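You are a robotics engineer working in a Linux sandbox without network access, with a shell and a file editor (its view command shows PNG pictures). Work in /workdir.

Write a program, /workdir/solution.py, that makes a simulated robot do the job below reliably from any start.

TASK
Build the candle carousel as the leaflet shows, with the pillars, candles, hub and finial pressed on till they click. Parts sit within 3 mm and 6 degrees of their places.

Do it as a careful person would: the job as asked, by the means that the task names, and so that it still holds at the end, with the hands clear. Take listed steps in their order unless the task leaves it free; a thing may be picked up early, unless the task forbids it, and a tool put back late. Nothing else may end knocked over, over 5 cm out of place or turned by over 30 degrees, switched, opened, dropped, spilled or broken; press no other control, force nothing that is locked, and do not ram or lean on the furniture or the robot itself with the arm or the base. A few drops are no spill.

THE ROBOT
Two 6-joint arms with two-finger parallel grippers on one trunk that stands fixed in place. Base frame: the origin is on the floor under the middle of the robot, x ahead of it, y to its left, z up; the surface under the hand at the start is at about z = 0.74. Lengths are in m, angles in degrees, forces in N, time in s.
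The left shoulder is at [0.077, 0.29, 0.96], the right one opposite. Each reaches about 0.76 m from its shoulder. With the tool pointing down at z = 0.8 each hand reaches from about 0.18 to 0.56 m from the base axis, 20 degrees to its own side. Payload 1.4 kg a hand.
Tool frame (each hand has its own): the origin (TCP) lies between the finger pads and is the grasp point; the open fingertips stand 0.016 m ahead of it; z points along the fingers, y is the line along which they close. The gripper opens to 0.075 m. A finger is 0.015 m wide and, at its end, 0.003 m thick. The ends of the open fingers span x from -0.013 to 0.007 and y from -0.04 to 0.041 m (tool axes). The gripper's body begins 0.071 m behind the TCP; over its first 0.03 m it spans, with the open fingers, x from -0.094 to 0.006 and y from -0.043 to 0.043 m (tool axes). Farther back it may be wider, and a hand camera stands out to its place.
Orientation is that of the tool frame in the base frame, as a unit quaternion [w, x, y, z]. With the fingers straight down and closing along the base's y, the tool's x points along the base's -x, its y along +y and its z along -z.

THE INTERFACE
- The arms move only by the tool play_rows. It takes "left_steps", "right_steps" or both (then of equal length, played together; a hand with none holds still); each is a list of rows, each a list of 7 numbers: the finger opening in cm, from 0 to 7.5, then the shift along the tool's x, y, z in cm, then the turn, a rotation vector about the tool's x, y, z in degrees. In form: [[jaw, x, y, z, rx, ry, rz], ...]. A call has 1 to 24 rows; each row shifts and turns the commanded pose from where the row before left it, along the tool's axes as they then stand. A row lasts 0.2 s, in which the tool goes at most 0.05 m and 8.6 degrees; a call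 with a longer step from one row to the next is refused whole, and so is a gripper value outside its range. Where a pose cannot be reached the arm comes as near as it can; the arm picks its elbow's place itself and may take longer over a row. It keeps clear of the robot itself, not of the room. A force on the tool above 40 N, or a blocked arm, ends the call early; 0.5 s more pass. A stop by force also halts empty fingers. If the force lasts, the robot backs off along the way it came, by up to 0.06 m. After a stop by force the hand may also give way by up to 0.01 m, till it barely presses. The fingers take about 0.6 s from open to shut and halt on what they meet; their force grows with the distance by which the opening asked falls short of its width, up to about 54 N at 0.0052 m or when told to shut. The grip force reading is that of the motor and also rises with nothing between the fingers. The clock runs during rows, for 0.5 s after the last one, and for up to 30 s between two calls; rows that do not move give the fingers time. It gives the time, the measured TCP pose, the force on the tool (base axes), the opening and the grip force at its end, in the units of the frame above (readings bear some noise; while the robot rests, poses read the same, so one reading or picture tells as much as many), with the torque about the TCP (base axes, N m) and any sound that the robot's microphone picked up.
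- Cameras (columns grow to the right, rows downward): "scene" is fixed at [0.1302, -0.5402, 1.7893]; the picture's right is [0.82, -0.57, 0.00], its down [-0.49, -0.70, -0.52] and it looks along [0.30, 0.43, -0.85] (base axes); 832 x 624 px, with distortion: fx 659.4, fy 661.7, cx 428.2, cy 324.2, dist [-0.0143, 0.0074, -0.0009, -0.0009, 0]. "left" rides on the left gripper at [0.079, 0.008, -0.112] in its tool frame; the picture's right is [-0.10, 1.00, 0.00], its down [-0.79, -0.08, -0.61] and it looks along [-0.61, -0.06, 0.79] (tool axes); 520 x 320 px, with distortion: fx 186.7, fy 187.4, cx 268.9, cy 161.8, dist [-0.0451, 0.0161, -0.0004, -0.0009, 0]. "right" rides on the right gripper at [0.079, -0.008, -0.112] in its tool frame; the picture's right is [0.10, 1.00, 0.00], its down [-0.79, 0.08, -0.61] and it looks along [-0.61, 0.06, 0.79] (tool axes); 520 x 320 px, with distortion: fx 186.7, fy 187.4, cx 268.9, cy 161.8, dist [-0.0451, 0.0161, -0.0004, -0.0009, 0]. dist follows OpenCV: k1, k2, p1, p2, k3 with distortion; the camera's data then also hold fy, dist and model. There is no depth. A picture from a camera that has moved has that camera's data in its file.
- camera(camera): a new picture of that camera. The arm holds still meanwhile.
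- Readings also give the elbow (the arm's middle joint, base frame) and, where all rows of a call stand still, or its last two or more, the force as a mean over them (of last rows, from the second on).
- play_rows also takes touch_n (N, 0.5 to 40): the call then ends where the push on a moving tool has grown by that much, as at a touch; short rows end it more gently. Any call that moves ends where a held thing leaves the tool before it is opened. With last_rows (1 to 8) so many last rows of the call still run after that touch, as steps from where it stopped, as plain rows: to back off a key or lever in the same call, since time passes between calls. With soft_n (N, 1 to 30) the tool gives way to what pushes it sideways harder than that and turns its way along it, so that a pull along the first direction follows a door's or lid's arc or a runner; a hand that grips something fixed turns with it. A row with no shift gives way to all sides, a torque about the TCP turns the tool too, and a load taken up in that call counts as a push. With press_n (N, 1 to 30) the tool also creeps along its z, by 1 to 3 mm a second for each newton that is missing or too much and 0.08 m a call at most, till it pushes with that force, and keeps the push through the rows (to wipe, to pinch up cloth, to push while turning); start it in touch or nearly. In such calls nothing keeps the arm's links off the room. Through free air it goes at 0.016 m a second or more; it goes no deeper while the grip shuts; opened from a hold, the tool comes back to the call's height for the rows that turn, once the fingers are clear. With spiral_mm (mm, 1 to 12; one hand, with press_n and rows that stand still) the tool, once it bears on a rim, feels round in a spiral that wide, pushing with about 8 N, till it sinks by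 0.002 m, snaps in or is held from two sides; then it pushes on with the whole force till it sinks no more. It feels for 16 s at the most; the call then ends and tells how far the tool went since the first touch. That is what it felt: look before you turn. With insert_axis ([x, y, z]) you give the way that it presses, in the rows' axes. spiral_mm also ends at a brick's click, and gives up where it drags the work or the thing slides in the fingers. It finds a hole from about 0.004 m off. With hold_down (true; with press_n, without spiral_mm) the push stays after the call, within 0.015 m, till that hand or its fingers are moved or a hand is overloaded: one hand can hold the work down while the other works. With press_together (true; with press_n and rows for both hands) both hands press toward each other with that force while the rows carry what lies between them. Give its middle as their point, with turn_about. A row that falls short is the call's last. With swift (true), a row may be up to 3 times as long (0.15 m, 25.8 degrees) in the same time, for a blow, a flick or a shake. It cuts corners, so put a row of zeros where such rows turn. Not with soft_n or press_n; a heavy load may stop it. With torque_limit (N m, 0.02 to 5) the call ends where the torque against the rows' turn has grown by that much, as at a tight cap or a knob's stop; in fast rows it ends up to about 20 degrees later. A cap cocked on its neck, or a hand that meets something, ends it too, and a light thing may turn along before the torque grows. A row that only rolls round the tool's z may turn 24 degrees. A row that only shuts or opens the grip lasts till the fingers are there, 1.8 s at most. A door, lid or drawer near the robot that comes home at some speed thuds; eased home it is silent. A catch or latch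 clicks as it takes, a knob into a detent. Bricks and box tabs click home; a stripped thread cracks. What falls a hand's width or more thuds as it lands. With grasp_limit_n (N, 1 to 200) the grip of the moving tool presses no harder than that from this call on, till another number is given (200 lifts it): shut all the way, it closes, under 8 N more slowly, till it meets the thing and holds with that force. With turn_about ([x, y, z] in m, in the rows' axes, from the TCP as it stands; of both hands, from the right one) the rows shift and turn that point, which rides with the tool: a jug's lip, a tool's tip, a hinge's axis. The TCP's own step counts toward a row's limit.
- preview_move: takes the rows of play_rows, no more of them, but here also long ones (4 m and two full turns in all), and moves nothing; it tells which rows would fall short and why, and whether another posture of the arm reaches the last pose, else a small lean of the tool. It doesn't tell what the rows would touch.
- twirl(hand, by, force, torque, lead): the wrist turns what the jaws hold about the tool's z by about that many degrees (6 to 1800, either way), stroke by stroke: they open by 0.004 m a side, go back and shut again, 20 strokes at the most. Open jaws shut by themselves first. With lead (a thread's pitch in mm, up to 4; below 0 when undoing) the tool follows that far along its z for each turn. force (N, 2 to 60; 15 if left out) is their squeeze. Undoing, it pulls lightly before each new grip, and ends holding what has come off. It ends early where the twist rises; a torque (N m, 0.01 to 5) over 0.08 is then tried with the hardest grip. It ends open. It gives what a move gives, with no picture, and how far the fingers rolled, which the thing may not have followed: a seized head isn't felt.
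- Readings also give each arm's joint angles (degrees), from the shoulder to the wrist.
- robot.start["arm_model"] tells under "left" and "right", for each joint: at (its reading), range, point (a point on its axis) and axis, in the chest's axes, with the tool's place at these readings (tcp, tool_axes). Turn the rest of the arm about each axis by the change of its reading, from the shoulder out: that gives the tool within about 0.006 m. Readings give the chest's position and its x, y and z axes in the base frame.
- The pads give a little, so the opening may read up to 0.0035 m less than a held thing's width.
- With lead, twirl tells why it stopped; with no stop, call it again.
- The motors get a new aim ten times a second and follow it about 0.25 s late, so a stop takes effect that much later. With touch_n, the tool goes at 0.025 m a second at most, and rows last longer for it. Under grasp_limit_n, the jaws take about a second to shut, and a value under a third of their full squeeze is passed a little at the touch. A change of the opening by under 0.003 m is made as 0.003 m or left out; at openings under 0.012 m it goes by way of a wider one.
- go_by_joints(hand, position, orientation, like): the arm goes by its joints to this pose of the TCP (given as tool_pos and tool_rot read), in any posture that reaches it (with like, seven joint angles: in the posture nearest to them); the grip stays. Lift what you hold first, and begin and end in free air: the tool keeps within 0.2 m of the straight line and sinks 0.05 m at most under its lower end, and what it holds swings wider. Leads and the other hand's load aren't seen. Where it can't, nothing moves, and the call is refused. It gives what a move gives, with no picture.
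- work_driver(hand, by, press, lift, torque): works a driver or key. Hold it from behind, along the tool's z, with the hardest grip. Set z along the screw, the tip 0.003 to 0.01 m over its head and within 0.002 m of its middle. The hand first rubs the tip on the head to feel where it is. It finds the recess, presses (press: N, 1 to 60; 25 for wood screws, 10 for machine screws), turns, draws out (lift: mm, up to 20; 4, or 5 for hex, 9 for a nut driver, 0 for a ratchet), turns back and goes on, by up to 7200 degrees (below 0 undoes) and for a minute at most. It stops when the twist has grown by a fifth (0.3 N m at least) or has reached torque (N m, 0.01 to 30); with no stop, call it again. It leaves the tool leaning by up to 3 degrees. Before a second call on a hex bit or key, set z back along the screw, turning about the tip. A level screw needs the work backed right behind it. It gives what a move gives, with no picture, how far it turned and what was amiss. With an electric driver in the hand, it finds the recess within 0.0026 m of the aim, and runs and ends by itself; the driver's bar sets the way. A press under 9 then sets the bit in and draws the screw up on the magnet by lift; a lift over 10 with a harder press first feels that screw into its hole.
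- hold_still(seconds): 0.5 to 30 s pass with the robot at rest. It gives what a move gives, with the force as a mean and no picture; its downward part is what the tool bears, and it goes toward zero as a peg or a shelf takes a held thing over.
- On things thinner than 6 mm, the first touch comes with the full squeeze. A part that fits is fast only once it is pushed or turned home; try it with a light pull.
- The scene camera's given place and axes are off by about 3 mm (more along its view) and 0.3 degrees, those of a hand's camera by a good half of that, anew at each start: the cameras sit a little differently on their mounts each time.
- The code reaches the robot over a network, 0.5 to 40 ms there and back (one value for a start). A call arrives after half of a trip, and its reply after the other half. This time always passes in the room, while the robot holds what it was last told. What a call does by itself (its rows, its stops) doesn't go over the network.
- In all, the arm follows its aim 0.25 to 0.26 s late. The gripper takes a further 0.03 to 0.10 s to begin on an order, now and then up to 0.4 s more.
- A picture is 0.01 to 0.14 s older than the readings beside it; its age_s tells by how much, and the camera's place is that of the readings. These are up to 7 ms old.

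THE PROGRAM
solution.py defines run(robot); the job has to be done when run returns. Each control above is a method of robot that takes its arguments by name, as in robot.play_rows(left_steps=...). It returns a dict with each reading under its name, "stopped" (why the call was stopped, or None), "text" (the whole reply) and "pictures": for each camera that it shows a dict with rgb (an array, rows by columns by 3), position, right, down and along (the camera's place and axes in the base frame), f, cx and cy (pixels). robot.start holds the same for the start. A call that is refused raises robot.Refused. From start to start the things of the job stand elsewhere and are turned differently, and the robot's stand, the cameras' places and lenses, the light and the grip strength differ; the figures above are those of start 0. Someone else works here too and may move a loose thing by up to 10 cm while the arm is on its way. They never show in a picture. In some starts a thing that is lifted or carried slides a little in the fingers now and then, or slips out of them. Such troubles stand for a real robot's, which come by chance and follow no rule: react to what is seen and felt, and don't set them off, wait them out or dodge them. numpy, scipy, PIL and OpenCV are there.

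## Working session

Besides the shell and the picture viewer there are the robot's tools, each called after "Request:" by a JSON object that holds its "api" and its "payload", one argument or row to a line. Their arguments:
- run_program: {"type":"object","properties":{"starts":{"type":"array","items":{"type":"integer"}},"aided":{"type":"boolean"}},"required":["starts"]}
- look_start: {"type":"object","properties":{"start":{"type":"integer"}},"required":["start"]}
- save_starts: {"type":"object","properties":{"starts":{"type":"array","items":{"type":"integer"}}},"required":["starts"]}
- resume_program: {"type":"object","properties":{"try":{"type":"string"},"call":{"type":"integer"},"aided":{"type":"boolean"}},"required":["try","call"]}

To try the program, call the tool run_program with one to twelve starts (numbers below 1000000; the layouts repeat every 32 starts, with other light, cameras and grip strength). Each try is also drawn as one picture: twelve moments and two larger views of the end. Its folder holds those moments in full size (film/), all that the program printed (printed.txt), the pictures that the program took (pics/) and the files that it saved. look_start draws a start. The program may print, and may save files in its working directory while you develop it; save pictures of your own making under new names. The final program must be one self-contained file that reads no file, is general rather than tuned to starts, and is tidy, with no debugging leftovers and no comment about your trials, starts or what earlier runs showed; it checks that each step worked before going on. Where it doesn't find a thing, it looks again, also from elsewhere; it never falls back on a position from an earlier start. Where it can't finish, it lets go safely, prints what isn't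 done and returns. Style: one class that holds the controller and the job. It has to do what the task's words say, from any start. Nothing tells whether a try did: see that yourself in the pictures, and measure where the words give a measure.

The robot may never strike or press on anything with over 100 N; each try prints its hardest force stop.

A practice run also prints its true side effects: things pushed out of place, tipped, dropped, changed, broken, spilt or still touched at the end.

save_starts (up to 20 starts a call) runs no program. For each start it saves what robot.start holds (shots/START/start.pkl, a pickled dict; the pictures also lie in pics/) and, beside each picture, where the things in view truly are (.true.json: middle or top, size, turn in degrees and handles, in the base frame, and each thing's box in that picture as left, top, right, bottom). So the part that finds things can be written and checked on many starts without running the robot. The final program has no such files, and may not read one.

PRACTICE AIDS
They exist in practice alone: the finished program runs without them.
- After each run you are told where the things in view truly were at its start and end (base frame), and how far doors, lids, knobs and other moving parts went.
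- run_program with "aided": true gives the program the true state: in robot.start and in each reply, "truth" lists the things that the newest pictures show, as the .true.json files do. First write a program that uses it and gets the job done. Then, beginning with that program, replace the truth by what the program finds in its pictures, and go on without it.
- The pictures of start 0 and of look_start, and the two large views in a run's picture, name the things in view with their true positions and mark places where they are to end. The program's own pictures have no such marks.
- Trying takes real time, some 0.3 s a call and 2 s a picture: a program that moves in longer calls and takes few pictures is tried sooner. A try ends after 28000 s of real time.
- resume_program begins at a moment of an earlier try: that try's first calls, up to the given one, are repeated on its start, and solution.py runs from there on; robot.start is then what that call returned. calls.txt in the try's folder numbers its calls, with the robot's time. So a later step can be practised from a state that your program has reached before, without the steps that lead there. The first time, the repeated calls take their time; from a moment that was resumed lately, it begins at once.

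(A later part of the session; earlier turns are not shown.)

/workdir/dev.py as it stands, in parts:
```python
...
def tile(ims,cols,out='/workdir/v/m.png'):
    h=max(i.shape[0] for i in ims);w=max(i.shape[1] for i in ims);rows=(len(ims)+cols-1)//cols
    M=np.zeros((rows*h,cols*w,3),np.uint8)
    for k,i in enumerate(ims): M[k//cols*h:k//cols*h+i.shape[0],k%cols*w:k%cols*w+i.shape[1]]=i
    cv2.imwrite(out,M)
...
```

```bash
cd /workdir; cat src/f_control.py src/h_plan.py src/i_job.py
```

```text
from e_body import *
# ---------------------------------------------------------------- the controller and the job

WIDE = 0.075


class Trouble(Exception):
    """A step that did not work as planned."""


@dataclass(eq=False)
class Arm:
    name: str
    foot: np.ndarray
    hand: Frame                 # anchored at the reading
    camera: Frame
    fingers: list
    command: np.ndarray
    jaw: float = WIDE
    opening: float = WIDE
    joints: np.ndarray = None
    load: Frame = None


class Carousel:
    """Finds the kit's parts, builds the carousel from them and checks each step."""

    def __init__(self, robot):
        self.robot = robot
        self.state, self.covariance, self.used = np.zeros(330), np.zeros((330, 330)), 0
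        self.things, self.robot_parts, self.clicks = [], [], 0
        self.arms = [self.make_arm(name, robot.start) for name in HANDS]
        self.scene = self.track(Frame(camera_pose(robot.start["pictures"]["scene"])), spread(3, 0.3, 4))
        self.read(robot.start)

    def make_arm(self, name, start):
        reading = tool_pose(start, name)
        hand = self.track(Frame(reading), ARM_SPREAD)
        hand.error[6:10] = SAG
        camera = self.track(Frame(inv(reading) @ camera_pose(start["pictures"][name]), hand), spread(1.8, 0.2))
        fingers = [Frame(pose(), hand, "finger", shape) for shape in FINGER_SHAPES]
        self.robot_parts += fingers + [Frame(pose(), hand, "palm", PALM_SHAPE)]
        foot = np.add(start["chest position"], start["arm_model"][name]["point"][0])
        return Arm(name, foot, hand, camera, fingers, reading)

    # ------------------------------------------------------------ the joint estimate

    def track(self, frame, deviations):
        """Let the frame's error start afresh at zero with these standard deviations."""
        if not len(frame.rows):
            frame.rows = np.arange(self.used, self.used + len(deviations))
            frame.error, frame.basis = self.state[self.used:self.used + len(deviations)], np.eye(6, len(deviations))
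            self.used += len(deviations)
        frame.error[:] = self.covariance[frame.rows] = self.covariance[:, frame.rows] = 0
        self.loosen(frame, deviations)
        return frame

    def loosen(self, frame, deviations):
        self.covariance[frame.rows, frame.rows] += deviations ** 2

    def assume(self, thing, T, parent, deviations, pivot=None):
        """Take the thing to have pose T and to move with that parent; it may be turned about its pivot."""
        thing.parent, thing.anchor = parent, T if parent is None else inv(parent.T) @ T
        self.track(thing, deviations)
        thing.basis[:3, 3:] = skew(thing.anchor[:3, :3] @ (thing.shape.centre if pivot is None else pivot))

    def doubt(self, frame):
        """Standard deviations of the frame's pose in its parent."""
        return np.sqrt(np.diag(frame.basis @ self.covariance[np.ix_(frame.rows, frame.rows)] @ frame.basis.T))

    def fit(self, views, wanted, free, reaches, prior=None):
        """Move the free frames till the wanted things' outlines lie on the pictures' edges.

        Returns the outlines, and the rows and information with which `learn` narrows the covariance.
        """
        rows = np.concatenate([frame.rows for frame in free])
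        prior = self.state.copy() if prior is None else prior
        spread_of, found, information = self.covariance[np.ix_(rows, rows)], [], np.zeros((len(rows), len(rows)))
        for stage, reach in enumerate(reaches):
            if stage % 2 == 0:
                found = [o for view in views for o in outlines(view, wanted, self.things + self.robot_parts, reach=reach)]
            for _ in range(2 if found else 0):
                rates, offsets, trust = edge_equations(found, free, reach)
                drift = (self.state - prior)[rows]
                offsets = offsets + rates @ drift
                for scale in (reach, 0.5 * reach, max(0.6, 0.3 * reach)):
                    weight = trust / (1 + ((offsets - rates @ drift) / scale) ** 2) ** 2 / max(1, reach / 2) ** 2
                    information = rates.T @ (rates * weight[:, None])
                    gain = np.linalg.solve(np.eye(len(rows)) + information @ spread_of, rates.T @ (weight * offsets))
                    drift = spread_of @ gain
                self.state[:] = prior + self.covariance[:, rows] @ gain
        for outline in found:
            match(outline, 1.5)
        return found, (rows, information)

    def learn(self, rows, information):
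        columns = self.covariance[:, rows]
        self.covariance -= columns @ np.linalg.solve(np.eye(len(rows)) + information @ columns[rows],
                                                     information) @ columns.T
        self.covariance = (self.covariance + self.covariance.T) / 2

    # ------------------------------------------------------------ moving

    def read(self, reply):
        """Take over the readings of both arms."""
        for arm in self.arms:
            joints = np.delete(reply[arm.name + "_joint angles"], 2) * DEG
            if arm.joints is not None:
                rows, kept = arm.hand.rows[-6:], math.exp(-np.linalg.norm(joints - arm.joints) / (25 * DEG))
                self.state[rows] *= kept
                self.covariance[rows] *= kept
                self.covariance[:, rows] *= kept
                self.covariance[rows, rows] += (1 - kept ** 2) * SLACK ** 2
            arm.joints, arm.opening = joints, reply[arm.name + "_opening"]
            arm.hand.anchor, arm.hand.basis = tool_pose(reply, arm.name), error_basis(arm, joints)
            for finger, sign in zip(arm.fingers, (1, -1)):
                finger.anchor = pose(sign * arm.opening / 2 * Y)

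    def play(self, arm, targets, pressing=False, **options):
        """Command the tool through these poses, one row each. Returns the last reply."""
        for first in range(0, len(targets), 24):
            rows = []
            for T in targets[first:first + 24]:
                step = inv(arm.command) @ T
                row = np.r_[100 * arm.jaw, 100 * step[:3, 3], rotvec(step[:3, :3]) / DEG].round(2)
                arm.command = arm.command @ pose(row[1:4] / 100, rot(row[4:] * DEG))
                rows.append(row.tolist())
            reply = self.robot.play_rows(**{arm.name + "_steps": rows}, **options)
            self.read(reply)
            heard = "".join(reply["text"].split("heard:")[1:])
            self.clicks += heard.count("snap") + heard.count("click") - heard.count("pop")
            if reply["stopped"] or "out of reach" in reply["text"]:
                arm.command = arm.hand.anchor
                if not pressing:
                    raise Trouble(f"the {arm.name} arm was held up")
                break
        return reply

    def glide(self, arm, goal, stride=0.012, **options):
        """Move the tool straight to a true pose."""
        return self.play(arm, line(arm.command, reading_for(arm, goal), stride), **options)

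    def set_jaw(self, arm, jaw):
        arm.jaw = min(jaw, WIDE)
        self.play(arm, [arm.command])

    def settle(self, arm, goal, across=0.5 * MM, along=1.5 * MM, point=np.zeros(3), tries=6):
        """Creep till a point that rides with the tool is where it would be at the goal, despite friction."""
        for _ in range(tries):
            miss = apply(goal, point) - apply(arm.hand.T, point)
            if np.linalg.norm(miss[:2]) < across and abs(miss[2]) < along:
                break
            turn = 0.5 * gap(arm.hand.T, goal)[3:]
            shift = miss * (1, 1, 0.8) - np.cross(turn, goal[:3, :3] @ point)
            self.play(arm, line(arm.command, nudged(arm.command, np.r_[shift, turn]), 0.006))

    def solids(self, arm, ignored=()):
        """What the arm has to keep clear of."""
        return [(TRUNK, pose())] + [(thing.shape, thing.T) for thing in self.things
                                    if thing is not arm.load and thing not in ignored]

    def room(self, arm, q, balls, solids):
        """The arm's clearance from the solids and from the other arm in each of these postures."""
        other = self.arms[1 - self.arms.index(arm)]
        centres, radii = body_balls(arm, q, balls)
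        theirs, their_radii = body_balls(other, other.joints[None], BULK)
        ours, our_radii = body_balls(arm, q, BULK)
        apart = np.linalg.norm(ours[:, :, None] - theirs[0], axis=-1) - our_radii[:, None] - their_radii
        return np.minimum(clearance(centres, radii, solids), apart.min((1, 2)))

    def route(self, arm, goal):
        """A clear way to a true pose, as postures with their clearances."""
        balls = hand_balls(max(arm.jaw, arm.opening))
        balls = np.vstack([balls, load_balls(arm.load)]) if arm.load else balls
        solids, start = self.solids(arm), arm.hand.T
        first, last = joints_for(arm, np.array([start, goal]))[0]
        ends = self.room(arm, np.array([first, last]), balls, solids)
        for plans in via_postures(arm, start, goal):
            paths = [posture_path(arm, [first, *vias, last]) for vias in plans]
            rooms = np.split(self.room(arm, np.vstack([q for q, _ in paths]), balls, solids),
                             np.cumsum([len(q) for q, _ in paths])[:-1])
            options = []
            for (q, travelled), room in zip(paths, rooms):
                away = np.maximum(np.array([travelled, travelled[-1] - travelled]) - 0.06, 0)
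                needed = np.minimum((np.minimum(ends - 2 * MM, 0.8 * ends)[:, None] + 0.15 * away).min(0), 14 * MM)
                if (room >= needed).all():
                    options.append(((np.diff(travelled) / stride_for(room[1:])).sum(), q, travelled, room))
            if options:
                return min(options, key=lambda option: option[0])[1:]
        raise Trouble(f"no clear way for the {arm.name} arm")

    def travel(self, arm, goal):
        """Move to a true pose around whatever stands in the way, slowly where there is little room."""
        q, travelled, room = self.route(arm, goal)
        stride = np.minimum(stride_for(room), 0.012 + 0.4 * np.minimum(travelled, travelled[-1] - travelled))
        clock = np.r_[0, np.cumsum(np.diff(travelled) / np.minimum(stride[1:], stride[:-1]))]
        ticks = np.linspace(0, clock[-1], math.ceil(clock[-1] + 0.01) + 1)[1:]
        q = np.stack([np.interp(ticks, clock, column) for column in q.T], 1)
        self.play(arm, list(reading_for(arm, linkage(arm, q)[2])))
        arm.command = nudged(arm.command, 0.3 * gap(arm.command, arm.hand.anchor))

    def park(self, arm):
        if np.abs(arm.joints - PARKED).max() > 10 * DEG:
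            self.travel(arm, linkage(arm, PARKED)[2])

    # ------------------------------------------------------------ looking

    def picture(self, arm=None):
        name = arm.name if arm else "scene"
        return make_view(self.robot.camera(camera=name)["pictures"][name], arm.camera if arm else self.scene)

    def look(self, arm=None):
        """Take a picture and bring the estimate into line with it."""
        view, prior = self.picture(arm), self.state.copy()
        wanted = [thing for thing in self.things if thing.kind != "leaflet"] + (arm.fingers if arm and not arm.load else [])
        free = list({frame: 0 for end in wanted + [view.camera] for frame, _, _ in lineage(end) if len(frame.rows)})
        for thing in self.things:
            self.loosen(thing, spread(0.1, 0.05, 0.03))
        unsure = self.doubt(arm.hand)[3:].max() / DEG if arm else 0
        if unsure > 0.6:
            fixed = [thing for thing in wanted if thing.parent is not arm.hand]
            turn = best_turn(view, outlines(view, fixed, self.things + self.robot_parts, 6, 8), min(6, 2.5 * unsure))
            nudge = gap(arm.hand.T, view.T @ pose(R=rot(turn)) @ inv(arm.camera.local))
            pull = self.covariance[:, arm.hand.rows] @ arm.hand.basis.T
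            self.state += pull @ np.linalg.solve(arm.hand.basis @ pull[arm.hand.rows], nudge)
        found, evidence = self.fit([view], wanted, free, (6, 4, 3, 2, 1.5) if unsure > 0.6 else (4, 3, 2, 1.5), prior)
        self.learn(*evidence)
        view.cache["found"] = found
        return view
    # ------------------------------------------------------------ choosing grips

    def rate(self, arm, tools, width, solids, rise=HOVER, own=()):
        """The cost of each tool pose, come down to from above with open jaws; infinite where it cannot be."""
        costs, flat = np.full(tools.shape[:-2], np.inf), tools.reshape(-1, 4, 4)
        lowest = (flat[:, 2, :3] @ HAND_BALLS[:, :3].T + flat[:, 2, 3:] - HAND_BALLS[:, 3]).min(1)
        both = np.stack([flat, backed(flat), raised(flat, rise)])
        chosen = np.flatnonzero((lowest > TABLE_Z) & (joints_for(arm, both)[1].min(0) > -4 * DEG))
        if len(chosen):
            slack = joints_for(arm, reading_for(arm, both[:, chosen]))[1].min(0)
            chosen, slack = chosen[slack > 2 * DEG], slack[slack > 2 * DEG]
        if len(chosen):
            q, balls = joints_for(arm, both[:, chosen])[0], hand_balls(min(width + JAW_PLAY, WIDE))
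            room = clearance(*body_balls(arm, q[0], balls), solids + list(own))
            for postures in q[1:]:
                clear = room > 0.5 * MM
                room[clear] = np.minimum(room[clear], clearance(*body_balls(arm, postures[clear], balls), solids))
            wrist = np.abs(q[0, :, 4] - math.pi / 2) / (70 * DEG)
            cost = 2 * np.exp(-slack / (6 * DEG)) + 3 * np.exp(-room / (3 * MM)) + 2 * wrist ** 4
            costs.reshape(-1)[chosen] = np.where(room > 0.5 * MM, cost, np.inf)
        return costs
    # ------------------------------------------------------------ handling

    def grip(self, arm, part, hold, grip):
        """Take hold of a part with the tool at `hold` in the part's frame."""
        arm.jaw = min(WIDE, grip.width + JAW_PLAY)
        self.travel(arm, backed(part.T @ hold))
        self.look(arm)
        self.glide(arm, part.T @ hold, 0.008)
        self.look(arm)
        self.settle(arm, part.T @ hold, 1 * MM, 1.2 * MM)
        self.set_jaw(arm, 0)
        point, held = grip.point, inv(arm.hand.T) @ part.T
        axis = held[:3, :3] @ (X if part.kind == "vane" else Z)
        across = unit(Y - axis * axis[1]) if part.kind != "vane" or grip.cost >= 3 else held[:3, :3] @ hold[:3, 1]
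        R = swing(across, Y) @ held[:3, :3]
        centred = pose(apply(held, point) * (1, 0, 1) - R @ point, R)
        self.assume(part, arm.hand.T @ centred, arm.hand, IN_HAND, point)
        arm.load = part

    def lift(self, arm, height):
        self.glide(arm, raised(arm.hand.T, height), 0.008)
        self.look(arm)

    def carrying(self, arm, T, near):
        """The tool's pose, close to `near`, that gives the load pose T or one that is as good."""
        held = arm.load.local
        turn = yaw_of(inv(T) @ near @ held)
        if arm.load.kind in SYMMETRY:
            turn -= wrap(turn, 2 * math.pi / len(SYMMETRY[arm.load.kind]))
        return T @ spin(turn) @ inv(held)

    def bear(self, arm, tool, force):
        """The command that presses the load down with this force while the tool is at that pose."""
        return straining(arm, tool, apply(tool, arm.load.local[:3, 3]), force)

    def descend(self, arm, tool, depth):
        """Lower the load in small steps past the pose of its first touch. Returns how deep it got."""
        tip = apply(arm.load.local, TIPS.get(arm.load.kind, np.zeros(3)))
        lag, force, height = gap(arm.hand.anchor, arm.command)[:3], 0.0, np.inf
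        trace = []
        for _ in range(30):
            miss = apply(arm.hand.T, tip) - apply(tool, tip)
            stuck, height = miss[2] > height - 0.6 * MM, miss[2]
            trace.append("%.1f,%.1f,%.1f/%.0f" % (*(miss / MM), force))
            if height < -depth or stuck and force > 3:
                break
            step = 3.5 * MM if height < -4 * MM else 2 * MM
            if height > 2.5 * MM:
                lag -= np.r_[0.7 * miss[:2], stuck * 1.5 * MM]
                step -= min(np.linalg.norm(miss[:2]) / 2, 1 * MM)
            else:
                force = force + 1.1 if stuck else force / 2
            self.play(arm, line(arm.command, pose(lag) @ self.bear(arm, raised(tool, height - step), force), 0.008))
        self.note("down", len(trace), *[t for t in trace if float(t.split(",")[2].split("/")[0]) < 3.5])
        return -height

    def enter(self, arm, mouth, near, depth):
        """Bring the load to the pose at which it first touches, and dab about there till it sinks in."""
        for aim in SEARCH:
            self.glide(arm, self.carrying(arm, raised(mouth.T, 9 * MM), near), 0.006)
            self.look(arm)
            tool = pose(aim) @ self.carrying(arm, mouth.T, near)
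            if self.descend(arm, tool, depth) > 4.5 * MM:
                return
            self.pull(arm, raised(tool, 14 * MM))
            self.jostle(mouth.host)
        raise Trouble(f"the {arm.load.kind} would not go in")

    def pull(self, arm, tool):
        """Raise the load to this pose of the tool against friction."""
        for force in (0.7, 1.5, 3):
            self.play(arm, line(arm.command, self.bear(arm, tool, -force), 0.015))
            if arm.hand.T[2, 3] > tool[2, 3] - 1.5 * MM:
                break

    def jostle(self, thing):
        """Allow for what a touch does to the thing and to those that bear it."""
        while thing is not None:
            self.loosen(thing, PLAY.get(thing.kind, FIRM) if thing.play is None else thing.play)
            thing = thing.parent

    def push_home(self, arm, place, near, clicks):
        """Press the load down onto its seat, harder and harder if it has to click."""
        upright = self.carrying(arm, pose(arm.load.T[:3, 3], place.T[:3, :3]), near)
        self.note("home", (arm.load.T[:3, 3] - place.T[:3, 3]) / MM, gap(upright, arm.hand.T)[3:] / DEG)
        if place.clicks:
            self.press(arm, upright, arm.load.T[:3, 3], (8, 12, 16, 20, 24, 28), clicks + 1)
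        else:
            self.play(arm, line(arm.command, self.bear(arm, upright, 0.5), 0.01))
        self.jostle(place.host)

    def press(self, arm, tool, point, forces, clicks):
        """Bear down at a point with one force after the other, till so many parts have clicked home."""
        for force in forces:
            up, down = (np.linspace(1, force, min(most, round(force / step) + 2))[1:] for most, step in ((14, 1.5), (9, 2.5)))
            self.play(arm, list(straining(arm, tool, point, np.r_[up, force, force, down[-2::-1], 0.5])), pressing=True)
            self.note("push", force, gap(tool, arm.hand.T)[:3] / MM, self.clicks - clicks)
            if self.clicks >= clicks:
                break

    def pin(self, part, place):
        """Take a part to stand on the axis of its seat; its height stays to be measured."""
        seen = inv(place.T) @ part.T
        turn = yaw_of(seen)
        if part.kind in SYMMETRY:
            turn -= wrap(turn, 2 * math.pi / len(SYMMETRY[part.kind]))
        play = PLAY.get(part.kind, FIRM) if part.play is None else part.play
        self.assume(part, place.T @ pose(seen[2, 3] * Z, about(Z, turn)), place.host,
                    np.maximum(play, spread(0, 0, 1.5, 2)), TIPS.get(part.kind, np.zeros(3)))

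    def release(self, arm, place):
        part, arm.load = arm.load, None
        self.pin(part, place)
        self.set_jaw(arm, arm.opening + JAW_PLAY)
        self.glide(arm, backed(arm.hand.T))
        self.look(arm)

    def put(self, arm, place, near, mouths=()):
        clicks = self.clicks
        mouths = [*mouths, Place(place.host, raised(place.at, place.depth))]
        self.travel(arm, self.carrying(arm, raised(mouths[0].T, 25 * MM), near))
        self.loosen(arm.load, IN_HAND)
        self.look(arm)
        for mouth in mouths:
            self.enter(arm, mouth, near, place.depth + 3 * MM)
        self.push_home(arm, place, near, clicks)
```

```bash
cd /workdir; cat dev.py exp.py mock.py build.py show.py
```

```text
"""development helpers: logging subclass, overlays"""
import sys,os,time,pickle; sys.path.insert(0,'/workdir')
from job import *
np.set_printoptions(precision=1,suppress=True,linewidth=190)
SHAPES.setdefault('leaflet',make_shape([],[box(-160,60,-220,220,0,240,PAPER)],100))
def draw(view,things,scale=2,crop=None,only=None,col=(0,255,255)):
    im=cv2.resize(np.clip(view.image[...,::-1],0,255).astype(np.uint8),None,fx=scale,fy=scale,interpolation=cv2.INTER_CUBIC)
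    eye=view.T[:3,3]; solids=[(t.shape,t.T) for t in things]
    for t,(sh,T) in zip(things,solids):
        if only is not None and t not in only: continue
        p,_=outline_points(sh,apply(inv(T),eye)); p=apply(T,p)
        uv=project(view,p); ok=in_picture(view,uv)
        if not ok.any(): continue
        p=p[ok];uv=uv[ok]
        dep=cast(solids,eye,unit(p-eye))[0]
        for u in uv[dep>np.linalg.norm(p-eye,axis=1)-1e-3]:
            x,y=np.round((u+0.5)*scale-0.5).astype(int); im[y:y+1+(scale>4),x:x+1+(scale>4)]=col
    if crop is not None:
        x,y,w=crop; pad=int(w*scale)+2
        im=cv2.copyMakeBorder(im,pad,pad,pad,pad,0); x0=int((np.clip(x,0,view.image.shape[1])-w/2)*scale)+pad;y0=int((np.clip(y,0,view.image.shape[0])-w/2)*scale)+pad
        im=im[y0:y0+int(w*scale),x0:x0+int(w*scale)]
    return im
def tile(ims,cols,out='/workdir/v/m.png'):
    h=max(i.shape[0] for i in ims);w=max(i.shape[1] for i in ims);rows=(len(ims)+cols-1)//cols
    M=np.zeros((rows*h,cols*w,3),np.uint8)
    for k,i in enumerate(ims): M[k//cols*h:k//cols*h+i.shape[0],k%cols*w:k%cols*w+i.shape[1]]=i
    cv2.imwrite(out,M)
def extra(r):
    std=('t:','left_','right_','chest','left joints','right joints')
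    return ' | '.join(l for l in r['text'].split('\n') if l and not l.startswith(std))
def mm(d): return np.r_[d[:3]/MM,d[3:]/DEG]
class Counted:
    def __init__(s,r): s.r=r; s.calls=0; s.start=r.start; s.Refused=r.Refused; s.spent=0
    def __getattr__(s,n):
        f=getattr(s.r,n)
        def g(*a,**k):
            s.calls+=1; t=time.time()
            try:
                s.last=f(*a,**k); return s.last
            finally: s.spent+=time.time()-t
        return g
class _P(pickle.Pickler):
    def persistent_id(s,o):
        if isinstance(o,Shape):
            for k,v in _shapes().items():
                if v is o: return k
class _U(pickle.Unpickler):
    def persistent_load(s,k): return _shapes()[k]
def _shapes(): return {**SHAPES,'f0':FINGER_SHAPES[0],'f1':FINGER_SHAPES[1],'palm':PALM_SHAPE}
class Dev(Carousel):
    def checkpoint(s,name):
        d={k:v for k,v in s.__dict__.items() if k not in('robot','f','last')}; d['calls']=s.robot.calls
        _P(open(f'{name}.ck','wb')).dump(d); s.p('CHECKPOINT',name,'call',s.robot.calls,'real %.0f robot %.0f'%(time.time()-s.t0,s.robot.spent))
    @classmethod
    def restore(c,robot,path):
        s=c.__new__(c); s.__dict__.update(_U(open(path,'rb')).load()); s.robot=Counted(robot); s.robot.calls=s.calls; s.__dict__.setdefault('clicks',0); s.f=open('log.txt','w'); s.t0=time.time(); os.makedirs('looks',exist_ok=True)
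        seen=set()
        def walk(o):
            if id(o) in seen: return
            seen.add(id(o))
            if isinstance(o,Frame) and len(o.rows): o.error=s.state[o.rows[0]:o.rows[-1]+1]
            if isinstance(o,(list,tuple,set)): [walk(x) for x in o]
            elif isinstance(o,dict): [walk(x) for x in list(o.values())+list(o)]
            elif hasattr(o,'__dataclass_fields__') and not isinstance(o,Shape): [walk(x) for x in vars(o).values()]
        walk([v for k,v in s.__dict__.items() if k not in('robot','f')])
        if int(os.path.basename(os.path.dirname(path))[:3])<27:
            for a in s.arms:
                for j in ((0,5) if a.name=='left' else (4,)):
                    k=a.hand.rows[j]; s.state[k]*=-1; s.covariance[k]*=-1; s.covariance[:,k]*=-1
                a.hand.basis=error_basis(a,a.joints)
        return s
    verbose=True
    def __init__(s,robot):
        s.f=open('log.txt','w'); s.n=0; s.t0=time.time(); s.t=0; os.makedirs('looks',exist_ok=True)
        super().__init__(Counted(robot))
    def note(s,*a): s.p('  ',*a)
    def p(s,*a): print(f'[{s.t:.0f}]',*a,file=s.f,flush=True)
    def play(s,arm,targets,**o):
        try: r=super().play(arm,targets,**o)
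        except Trouble:
            r=s.robot.last; s.p('HELD UP',r['stopped'],extra(r),arm.hand.T[:3,3]/MM,r[arm.name+'_ft_force']); raise
        s.t=r['t']; s.last=r
        pickle.dump((arm.name,arm.foot,arm.command,arm.hand.anchor,arm.hand.T,r[arm.name+'_ft_force'],r[arm.name+'_ft_torque'],r['t'],bool(o)),open('plays.pkl','ab'))
        if s.verbose or extra(r): s.p(' play',arm.name[0],len(targets),o or '','at',arm.hand.T[:3,3]/MM,'w',round(arm.opening/MM,1),extra(r))
        return r
    def picture(s,arm=None):
        v=super().picture(arm); s.n+=1; v.cache['n']=s.n; return v
    def snap(s,v,tag=''):
        th=s.things+s.robot_parts
        pickle.dump(dict(image=np.clip(v.image,0,255).astype(np.uint8),K=v.K,dist=v.dist,T=v.T,tag=tag,things=[(t.kind,t.T) for t in th],hands=[a.hand.T for a in s.arms]),open(f'looks/{v.cache["n"]:03d}.pkl','wb'))
    def look(s,arm=None,*a,**k):
        before=arm.hand.T if arm else s.scene.T; t=time.time()
        v=super().look(arm,*a,**k); f=v.cache['found']
        s.p('LOOK',v.cache['n'],arm.name if arm else 'scene','moved',mm(gap(before,arm.hand.T if arm else s.scene.T)),'%.2fs'%(time.time()-t),' '.join('%s %.2f/%d'%(o.thing.kind[:4],*agreement([o])) for o in f if len(o.points)>15 and (agreement([o])[0]<.55 or arm and o.thing is arm.load)))
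        s.snap(v); return v
def load_look(path):
    d=pickle.load(open(path,'rb')); v=View(d['image'].astype(np.float32),d['K'],d['dist'],Frame(d['T'])); th=[];k=0
    for kind,T in d['things']:
        sh=FINGER_SHAPES[k%2] if kind=='finger' else PALM_SHAPE if kind=='palm' else SHAPES[kind]; k+=kind=='finger'
        th.append(Frame(T,None,kind,sh))
    return v,th,d
"""experiment helpers for start 0 with a known world"""
from dev import *
class Exp(Dev):
    def world0(s):
        W=pickle.load(open('/workdir/world0.pkl','rb')); s.W={}
        for k,(kind,T) in W.items():
            t=Frame(T,None,kind,SHAPES[kind]); flat=kind in('base','rack','tray','block','yoke','hub')
            s.assume(t,T,None,spread(1,0,0,1) if flat else spread(1,1,.5)); s.things.append(t); s.W[k]=t
        s.things.append(Frame(pose((.9,0.08,.74)),None,'leaflet',SHAPES['leaflet']))
        s.track(s.things[-1],spread(0,0))
        s.L,s.R=s.arms
    def calibrate(s,arm):
        sg=-SIDE[arm.name]
        for p,hd,pt in (((.40,.15,1.0),-25,20),((.42,.3,.98),30,20),((.45,.10,.99),-70,30),((.4,.0,1.0),-35,50)):
            s.travel(arm,pose((p[0],sg*p[1],p[2]),hand_axes(sg*hd*DEG,pt*DEG))); s.look(arm)
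        s.p('err',arm.hand.error[:10]/DEG,arm.hand.error[10:13]/MM,arm.hand.error[16:19]/MM,'mount',mm(arm.camera.error))
    def costs(s,arm,part,poses,grips,rise=HOVER,own=False):
        sp=spin(SYMMETRY.get(part.kind,ALL_ROUND)); A=(poses[:,None]@sp).reshape(-1,4,4)[:,None]@np.array([g.hold for g in grips])
        c=np.zeros(A.shape[:2]); w=np.array([g.width for g in grips])
        for width in set(w): c[:,w==width]=s.rate(arm,A[:,w==width],width,s.solids(arm,[part]),rise,own=[(part.shape,part.T)]*own)
        return c.min(0),A[c.argmin(0),np.arange(len(grips))],c.argmin(0)//len(sp)
    def best(s,arm,part,goals,grips,rise=HOVER):
        a,A,_=s.costs(arm,part,part.T[None],grips,own=True); b,B,which=s.costs(arm,part,goals,grips,rise)
        c=a+b+[g.cost for g in grips]; k=c.argmin(); g=grips[k]
        s.p('best',np.isfinite(a).sum(),np.isfinite(b).sum(),np.isfinite(c).sum(),'cost %.1f %.1f %.1f'%(a[k],b[k],g.cost),'point',g.point/MM,'toolz',g.hold[:3,2].round(2),'goal',which[k]); assert np.isfinite(c[k])
        return g,inv(part.T)@A[k],B[k],which[k]
    def observe(s,arm,point,dist=.2):
        """put the other arm's camera to look at point from the side"""
        o=s.arms[1-s.arms.index(arm)]; rng=np.random.default_rng(0); n=3000
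        az=rng.uniform(-np.pi,np.pi,n); T=pose(np.zeros(3),hand_axes(az,rng.uniform(0,1.2,n)))
        cam=T@o.camera.local; d=rng.uniform(.17,.3,n); aimdir=cam[:,:3,:3]@unit(np.array([0,-.3,1]))
        T[:,:3,3]=point-d[:,None]*aimdir-cam[:,:3,3]
        q,sl=joints_for(o,T); ok=sl>8*DEG; T,q,d,aimdir=T[ok],q[ok],d[ok],aimdir[ok]
        room=s.room(o,q,hand_balls(WIDE),s.solids(o)); mine=unit(point-arm.camera.T[:3,3])
        c=d*5+abs(aimdir@arm.hand.T[:3,0])+abs(aimdir[:,2])+np.where(room>.02,0,99)
        s.p('observe',c.min()); s.travel(o,T[c.argmin()]); return o
    def do(s,arm,name,places,pick=lambda g:True,lift=.04,mouths=(),release=True):
        part=s.W[name]; s.p('=====',name)
        g,G,tool,k=s.best(arm,part,np.array([p.T for p in places]),[g for g in GRIPS[part.kind] if pick(g)],HOVER+places[0].depth+.05*len(mouths)); place=places[k]
        s.grip(arm,part,G,g); s.p('width',arm.opening/MM); s.lift(arm,lift); s.tool=tool; s.p('in hand',mm(gap(part.anchor,part.local)))
        s.put(arm,place,tool,mouths)
        if release: s.done(arm,place)
        return place
    def fetch(s,arm,name,places,pick=lambda g:True,lift=.04):
        part=s.W[name]; s.p('=====',name)
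        g,G,tool,k=s.best(arm,part,np.array([p.T for p in places]),[g for g in GRIPS[part.kind] if pick(g)],HOVER+places[0].depth); place=places[k]
        s.grip(arm,part,G,g); s.p('width',arm.opening/MM); s.lift(arm,lift); s.tool=tool; s.p('in hand',mm(gap(part.anchor,part.local)))
        s.mouth=Place(place.host,raised(place.at,place.depth)); s.place=place
        s.travel(arm,s.carrying(arm,raised(s.mouth.T,.025),tool)); s.loosen(part,IN_HAND); s.look(arm)
    def done(s,arm,place):
        part=arm.load; s.release(arm,place); s.p('FINAL',part.kind,(inv(place.T)@part.T)[:3,3]/MM,'tilt %.1f yaw %.1f'%(tilt_of(inv(place.T)@part.T)/DEG,yaw_of(inv(place.T)@part.T)/DEG))
def P(xy,z): return pose(np.r_[xy,z]*MM)
"""kinematic stand-in for the robot: catches crashes before a real run. Pictures are blank."""
import pickle,sys,os,copy; sys.path.insert(0,'/workdir')
from job import *
from types import SimpleNamespace as NS
class Mock:
    class Refused(Exception): pass
    def __init__(s,n=0):
        s.start=pickle.load(open(f'/workdir/shots/{n}/start.pkl','rb')); s.r={k:v for k,v in s.start.items() if k!='pictures'}
        s.cmd={h:tool_pose(s.start,h) for h in HANDS}; s.arm={h:NS(name=h,foot=np.add(s.start['chest position'],s.start['arm_model'][h]['point'][0])) for h in HANDS}
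        s.r['text']=''; s.calls=0
    def play_rows(s,left_steps=None,right_steps=None,**o):
        s.calls+=1
        for h,rows in(('left',left_steps),('right',right_steps)):
            if not rows: continue
            assert 1<=len(rows)<=24
            for r in rows:
                assert np.linalg.norm(r[1:4])<=5 and np.linalg.norm(r[4:])<=8.6 and 0<=r[0]<=7.5,r
                s.cmd[h]=s.cmd[h]@pose(np.array(r[1:4])/100,rot(np.array(r[4:])*DEG))
                q,room=joints_for(s.arm[h],s.cmd[h])
                if room<-3*DEG: print('mock: out of range',h,q/DEG)
            s.r[h+'_tool_pos']=s.cmd[h][:3,3].tolist(); s.r[h+'_tool_rot']=np.roll(Rotation.from_matrix(s.cmd[h][:3,:3]).as_quat(),1).tolist()
            s.r[h+'_joint angles']=np.insert(q/DEG,2,0).tolist(); s.r[h+'_opening']=max(r[0]/100,.012); n=len(rows)
        s.r['t']+=.5+.2*n
        return dict(s.r)
    def hold_still(s,seconds): return dict(s.r)
    def camera(s,camera): return dict(pictures={camera:s.start['pictures'][camera]|dict(rgb=np.full_like(s.start['pictures'][camera]['rgb'],100))})
def resumed(ck):
    import dev; d=dev._U(open(ck,'rb')).load(); m=Mock(0)
    for a in d['arms']:
        m.cmd[a.name]=a.command; m.play_rows(**{a.name+'_steps':[[a.jaw*100,0,0,0,0,0,0]]})
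    return m
if __name__=='__main__':
    import solution,time; os.makedirs('/tmp/mock',exist_ok=True); os.chdir('/tmp/mock'); t=time.time(); a=(sys.argv+['0'])[1]; m=Mock(int(a)) if a.isdigit() else resumed('/workdir/'+a); solution.run(m); print('mock ok',m.calls,m.r['t'],time.time()-t)
"""concatenate src/*.py into job.py"""
import glob,re
order='a_geometry a2_kinematics b_shapes b2_parts c_camera d_fit d2_detect e_body e2_grips f_control g_find h_plan i_job'.split()
import os
out=[]
for n in order:
    p=f'/workdir/src/{n}.py'
    if not os.path.exists(p): continue
    s=re.sub(r'^from \w+ import \*\n','',open(p).read()).strip('\n')
    out.append(('\n' if s.startswith(' ') else '\n\n')*bool(out)+s+'\n')
open('/workdir/job.py','w').write(''.join(out))
"""show.py run cols scale n[:kind[:width]] ... -> v/m.png (suffix r on n = raw)"""
from dev import *
import glob
run=glob.glob(f'/workdir/runs/{int(sys.argv[1]):03d}_*')[0]; cols=int(sys.argv[2]); sc=float(sys.argv[3]); ims=[]
for a in sys.argv[4:]:
    a=a.split(':'); raw=a[0].endswith('r'); v,th,d=load_look(f'{run}/looks/{int(a[0].rstrip("r")):03d}.pkl'); crop=None
    if len(a)>1:
        if a[1]=='tcp': p=min((H[:3,3] for H in d['hands']),key=lambda p:np.linalg.norm(project(v,p)-v.K[:2,2])+1000*np.linalg.norm(p-v.T[:3,3]))
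        elif a[1] in 'LR': p=d['hands']['LR'.index(a[1])][:3,3]
        else:
            k=a[1].rstrip('0123456789'); t=[t for t in th if t.kind==k][int(a[1][len(k):] or 0)]; p=apply(t.T,t.shape.centre)
        crop=(*project(v,p),int(a[2]) if len(a)>2 else 120)
    im=draw(v,th,sc,crop,only=[] if raw else None); cv2.putText(im,a[0],(3,14),0,.5,(255,255,255)); ims.append(im)
tile(ims,cols)
```

```bash
cd /workdir; cat > t_view.py <<'E'
from dev import *
import sys
ims=[]
for n in (0,3,10,21):
    d=pickle.load(open(f'data/{n}.pkl','rb'))
    ims.append(d['shots'][0][2]['rgb'][...,::-1])
tile(ims,2)
d=pickle.load(open('data/0.pkl','rb')); print(d['shots'][0][3]); print(d['start'].keys())
E
python3 t_view.py | cut -c1-1500; cat solution.py
```

```text
[{'name': 'carousel base', 'centre': [0.504, 0.101, 0.756], 'size': [0.23, 0.23, 0.032], 'yaw': -93.0, 'tilt': 0, 'foot_top_z': [0.74, 0.772]}, {'name': 'turntable', 'centre': [0.311, -0.35, 0.83], 'size': [0.104, 0.104, 0.197], 'yaw': -70.0, 'tilt': 25, 'foot_top_z': [0.716, 0.944]}, {'name': 'fir tree', 'centre': [0.485, -0.121, 0.771], 'size': [0.026, 0.026, 0.063], 'yaw': -172.0, 'tilt': 0, 'foot_top_z': [0.74, 0.803]}, {'name': 'fir tree', 'centre': [0.272, 0.006, 0.771], 'size': [0.026, 0.026, 0.063], 'yaw': 43.0, 'tilt': 0, 'foot_top_z': [0.74, 0.803]}, {'name': 'fir tree', 'centre': [0.299, -0.045, 0.771], 'size': [0.026, 0.026, 0.063], 'yaw': -175.0, 'tilt': 0, 'foot_top_z': [0.74, 0.803]}, {'name': 'three-armed yoke', 'centre': [0.622, -0.37, 0.752], 'size': [0.154, 0.137, 0.025], 'yaw': -167.0, 'tilt': 0, 'foot_top_z': [0.74, 0.765]}, {'name': 'vane', 'centre': [0.405, 0.566, 0.747], 'size': [0.113, 0.039, 0.031], 'yaw': 64.0, 'tilt': 31, 'foot_top_z': [0.716, 0.778]}, {'name': 'vane', 'centre': [0.381, 0.321, 0.752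], 'size': [0.113, 0.039, 0.031], 'yaw': 61.0, 'tilt': 30, 'foot_top_z': [0.724, 0.78]}, {'name': 'vane', 'centre': [0.593, 0.293, 0.747], 'size': [0.113, 0.039, 0.031], 'yaw': 10.0, 'tilt': 31, 'foot_top_z': [0.716, 0.778]}, {'name': 'vane', 'centre': [0.642, 0.541, 0.747], 'size': [0.113, 0.039, 0.031], 'yaw': -177.0, 'tilt': 31, 'foot_top_z': [0.716, 0.778]}, {'name': 'vane', 'centre': [0.54, 0.39, 0.767], 'size': [0.113, 0.039, 0.031], 'yaw': 0.0, 't
dict_keys(['stopped', 'text', 't', 'left_tool_pos', 'left_tool_rot', 'left_ft_force', 'left_ft_torque', 'left_opening', 'left_finger_force', 'left_joint angles', 'left_elbow', 'right_tool_pos', 'right_tool_rot', 'right_ft_force', 'right_ft_torque', 'right_opening', 'right_finger_force', 'right_joint angles', 'right_elbow', 'chest position', 'chest axes', 'truth', 'pictures', 'arm_model'])
import sys; sys.path.insert(0,'/workdir')
from dev import *
def run(robot):
    s=Carousel(robot); D=dict(start={k:v for k,v in robot.start.items()},shots=[]); last=[None]
    rd=s.read
    def read(r): last[0]={k:v for k,v in r.items() if k not in('pictures','truth')}; rd(r)
    s.read=read
    def shot(name):
        r=robot.camera(camera=name); D['shots'].append((name,last[0],r['pictures'][name],r.get('truth')))
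    for a in s.arms: s.park(a)
    shot('scene')
    for arm in s.arms:
        sg=-SIDE[arm.name]
        for p,hd,pt in (((.42,.42,1.02),25,25),((.46,.2,1.02),-15,25),((.40,.04,1.02),-60,35)):
            s.travel(arm,pose((p[0],sg*p[1],p[2]),hand_axes(sg*hd*DEG,pt*DEG))); shot(arm.name)
        s.park(arm)
    pickle.dump(D,open('/workdir/data/%s.pkl'%os.getcwd().split('start')[-1],'wb'))
```

View /workdir/v/m.png

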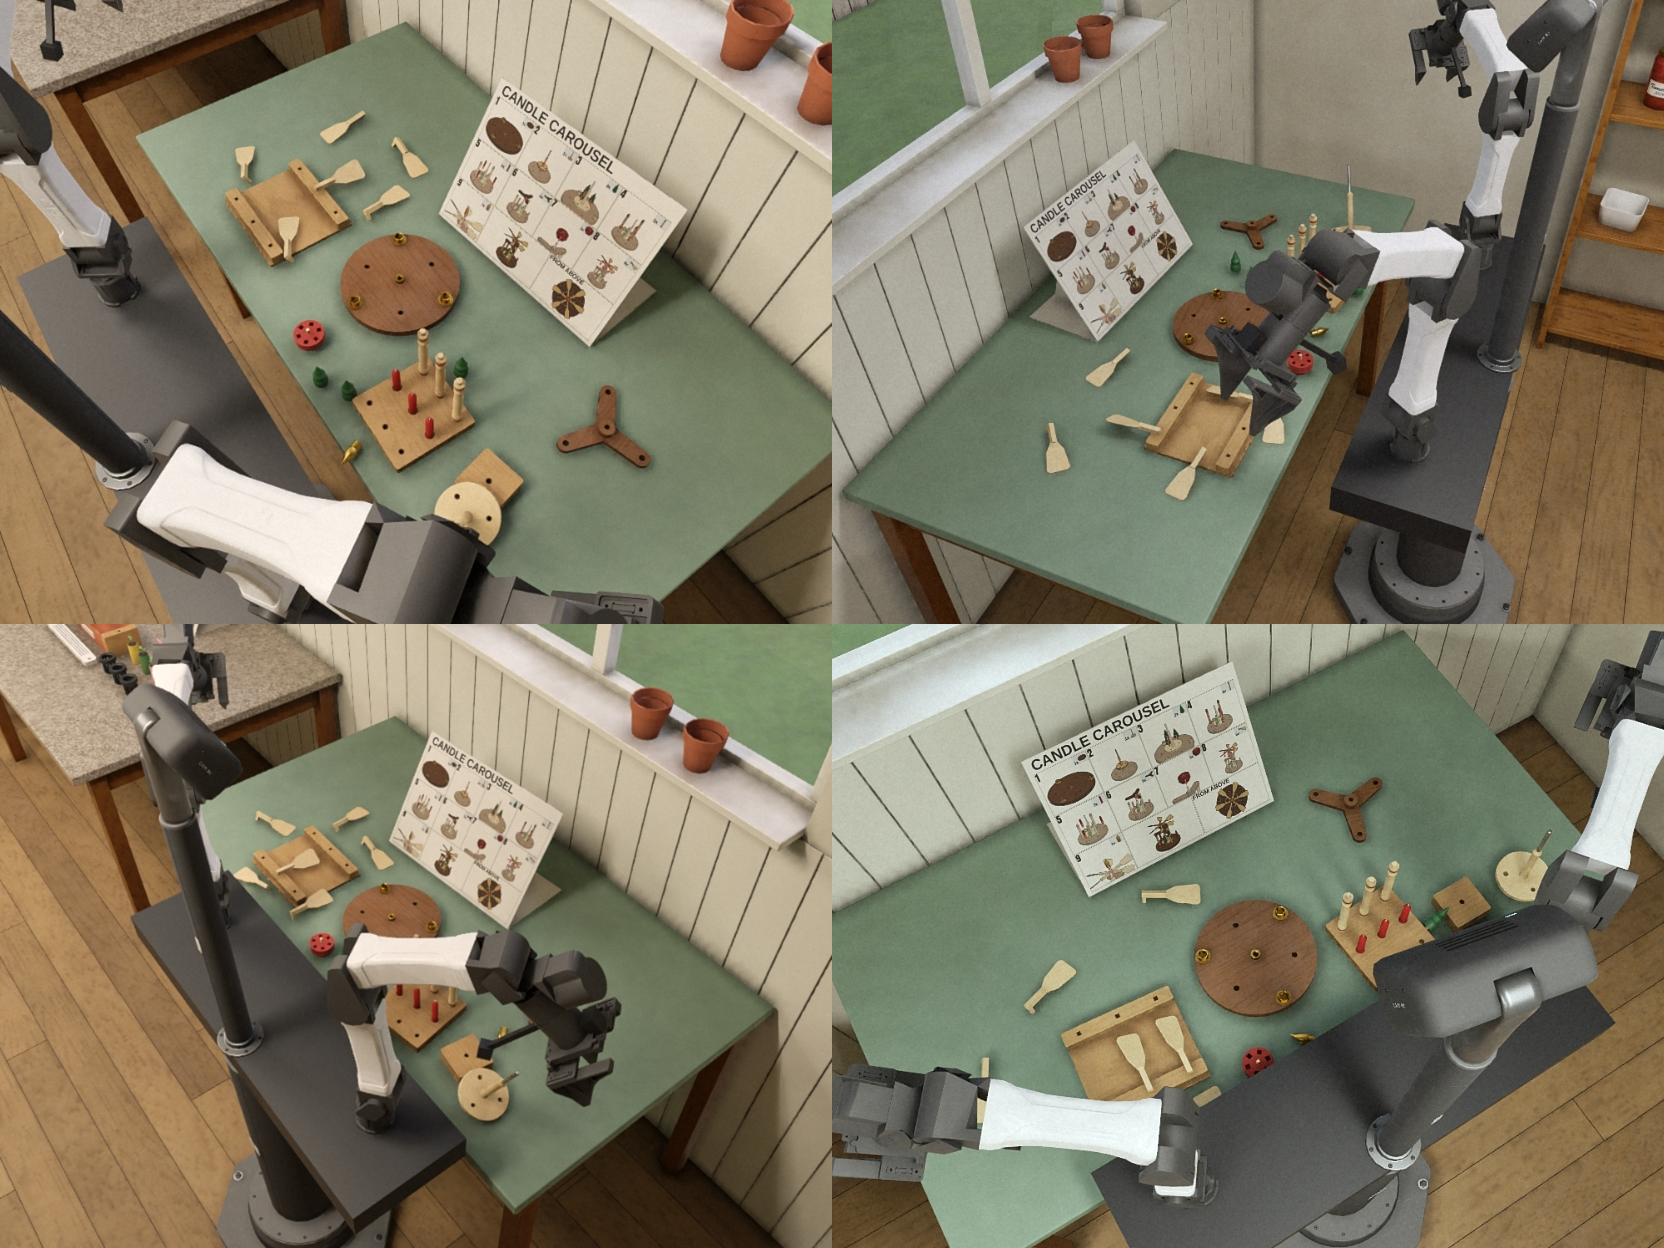

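```bash
cd /workdir; cat > t_view.py <<'E'
from dev import *
import sys
ims=[]
for n in map(int,sys.argv[1:]):
    d=pickle.load(open(f'data/{n}.pkl','rb'))
    ims+=[s[2]['rgb'][...,::-1] for s in d['shots'][1:]]
tile(ims,3)
E
python3 t_view.py 21 10
```

```text
(no output)
```

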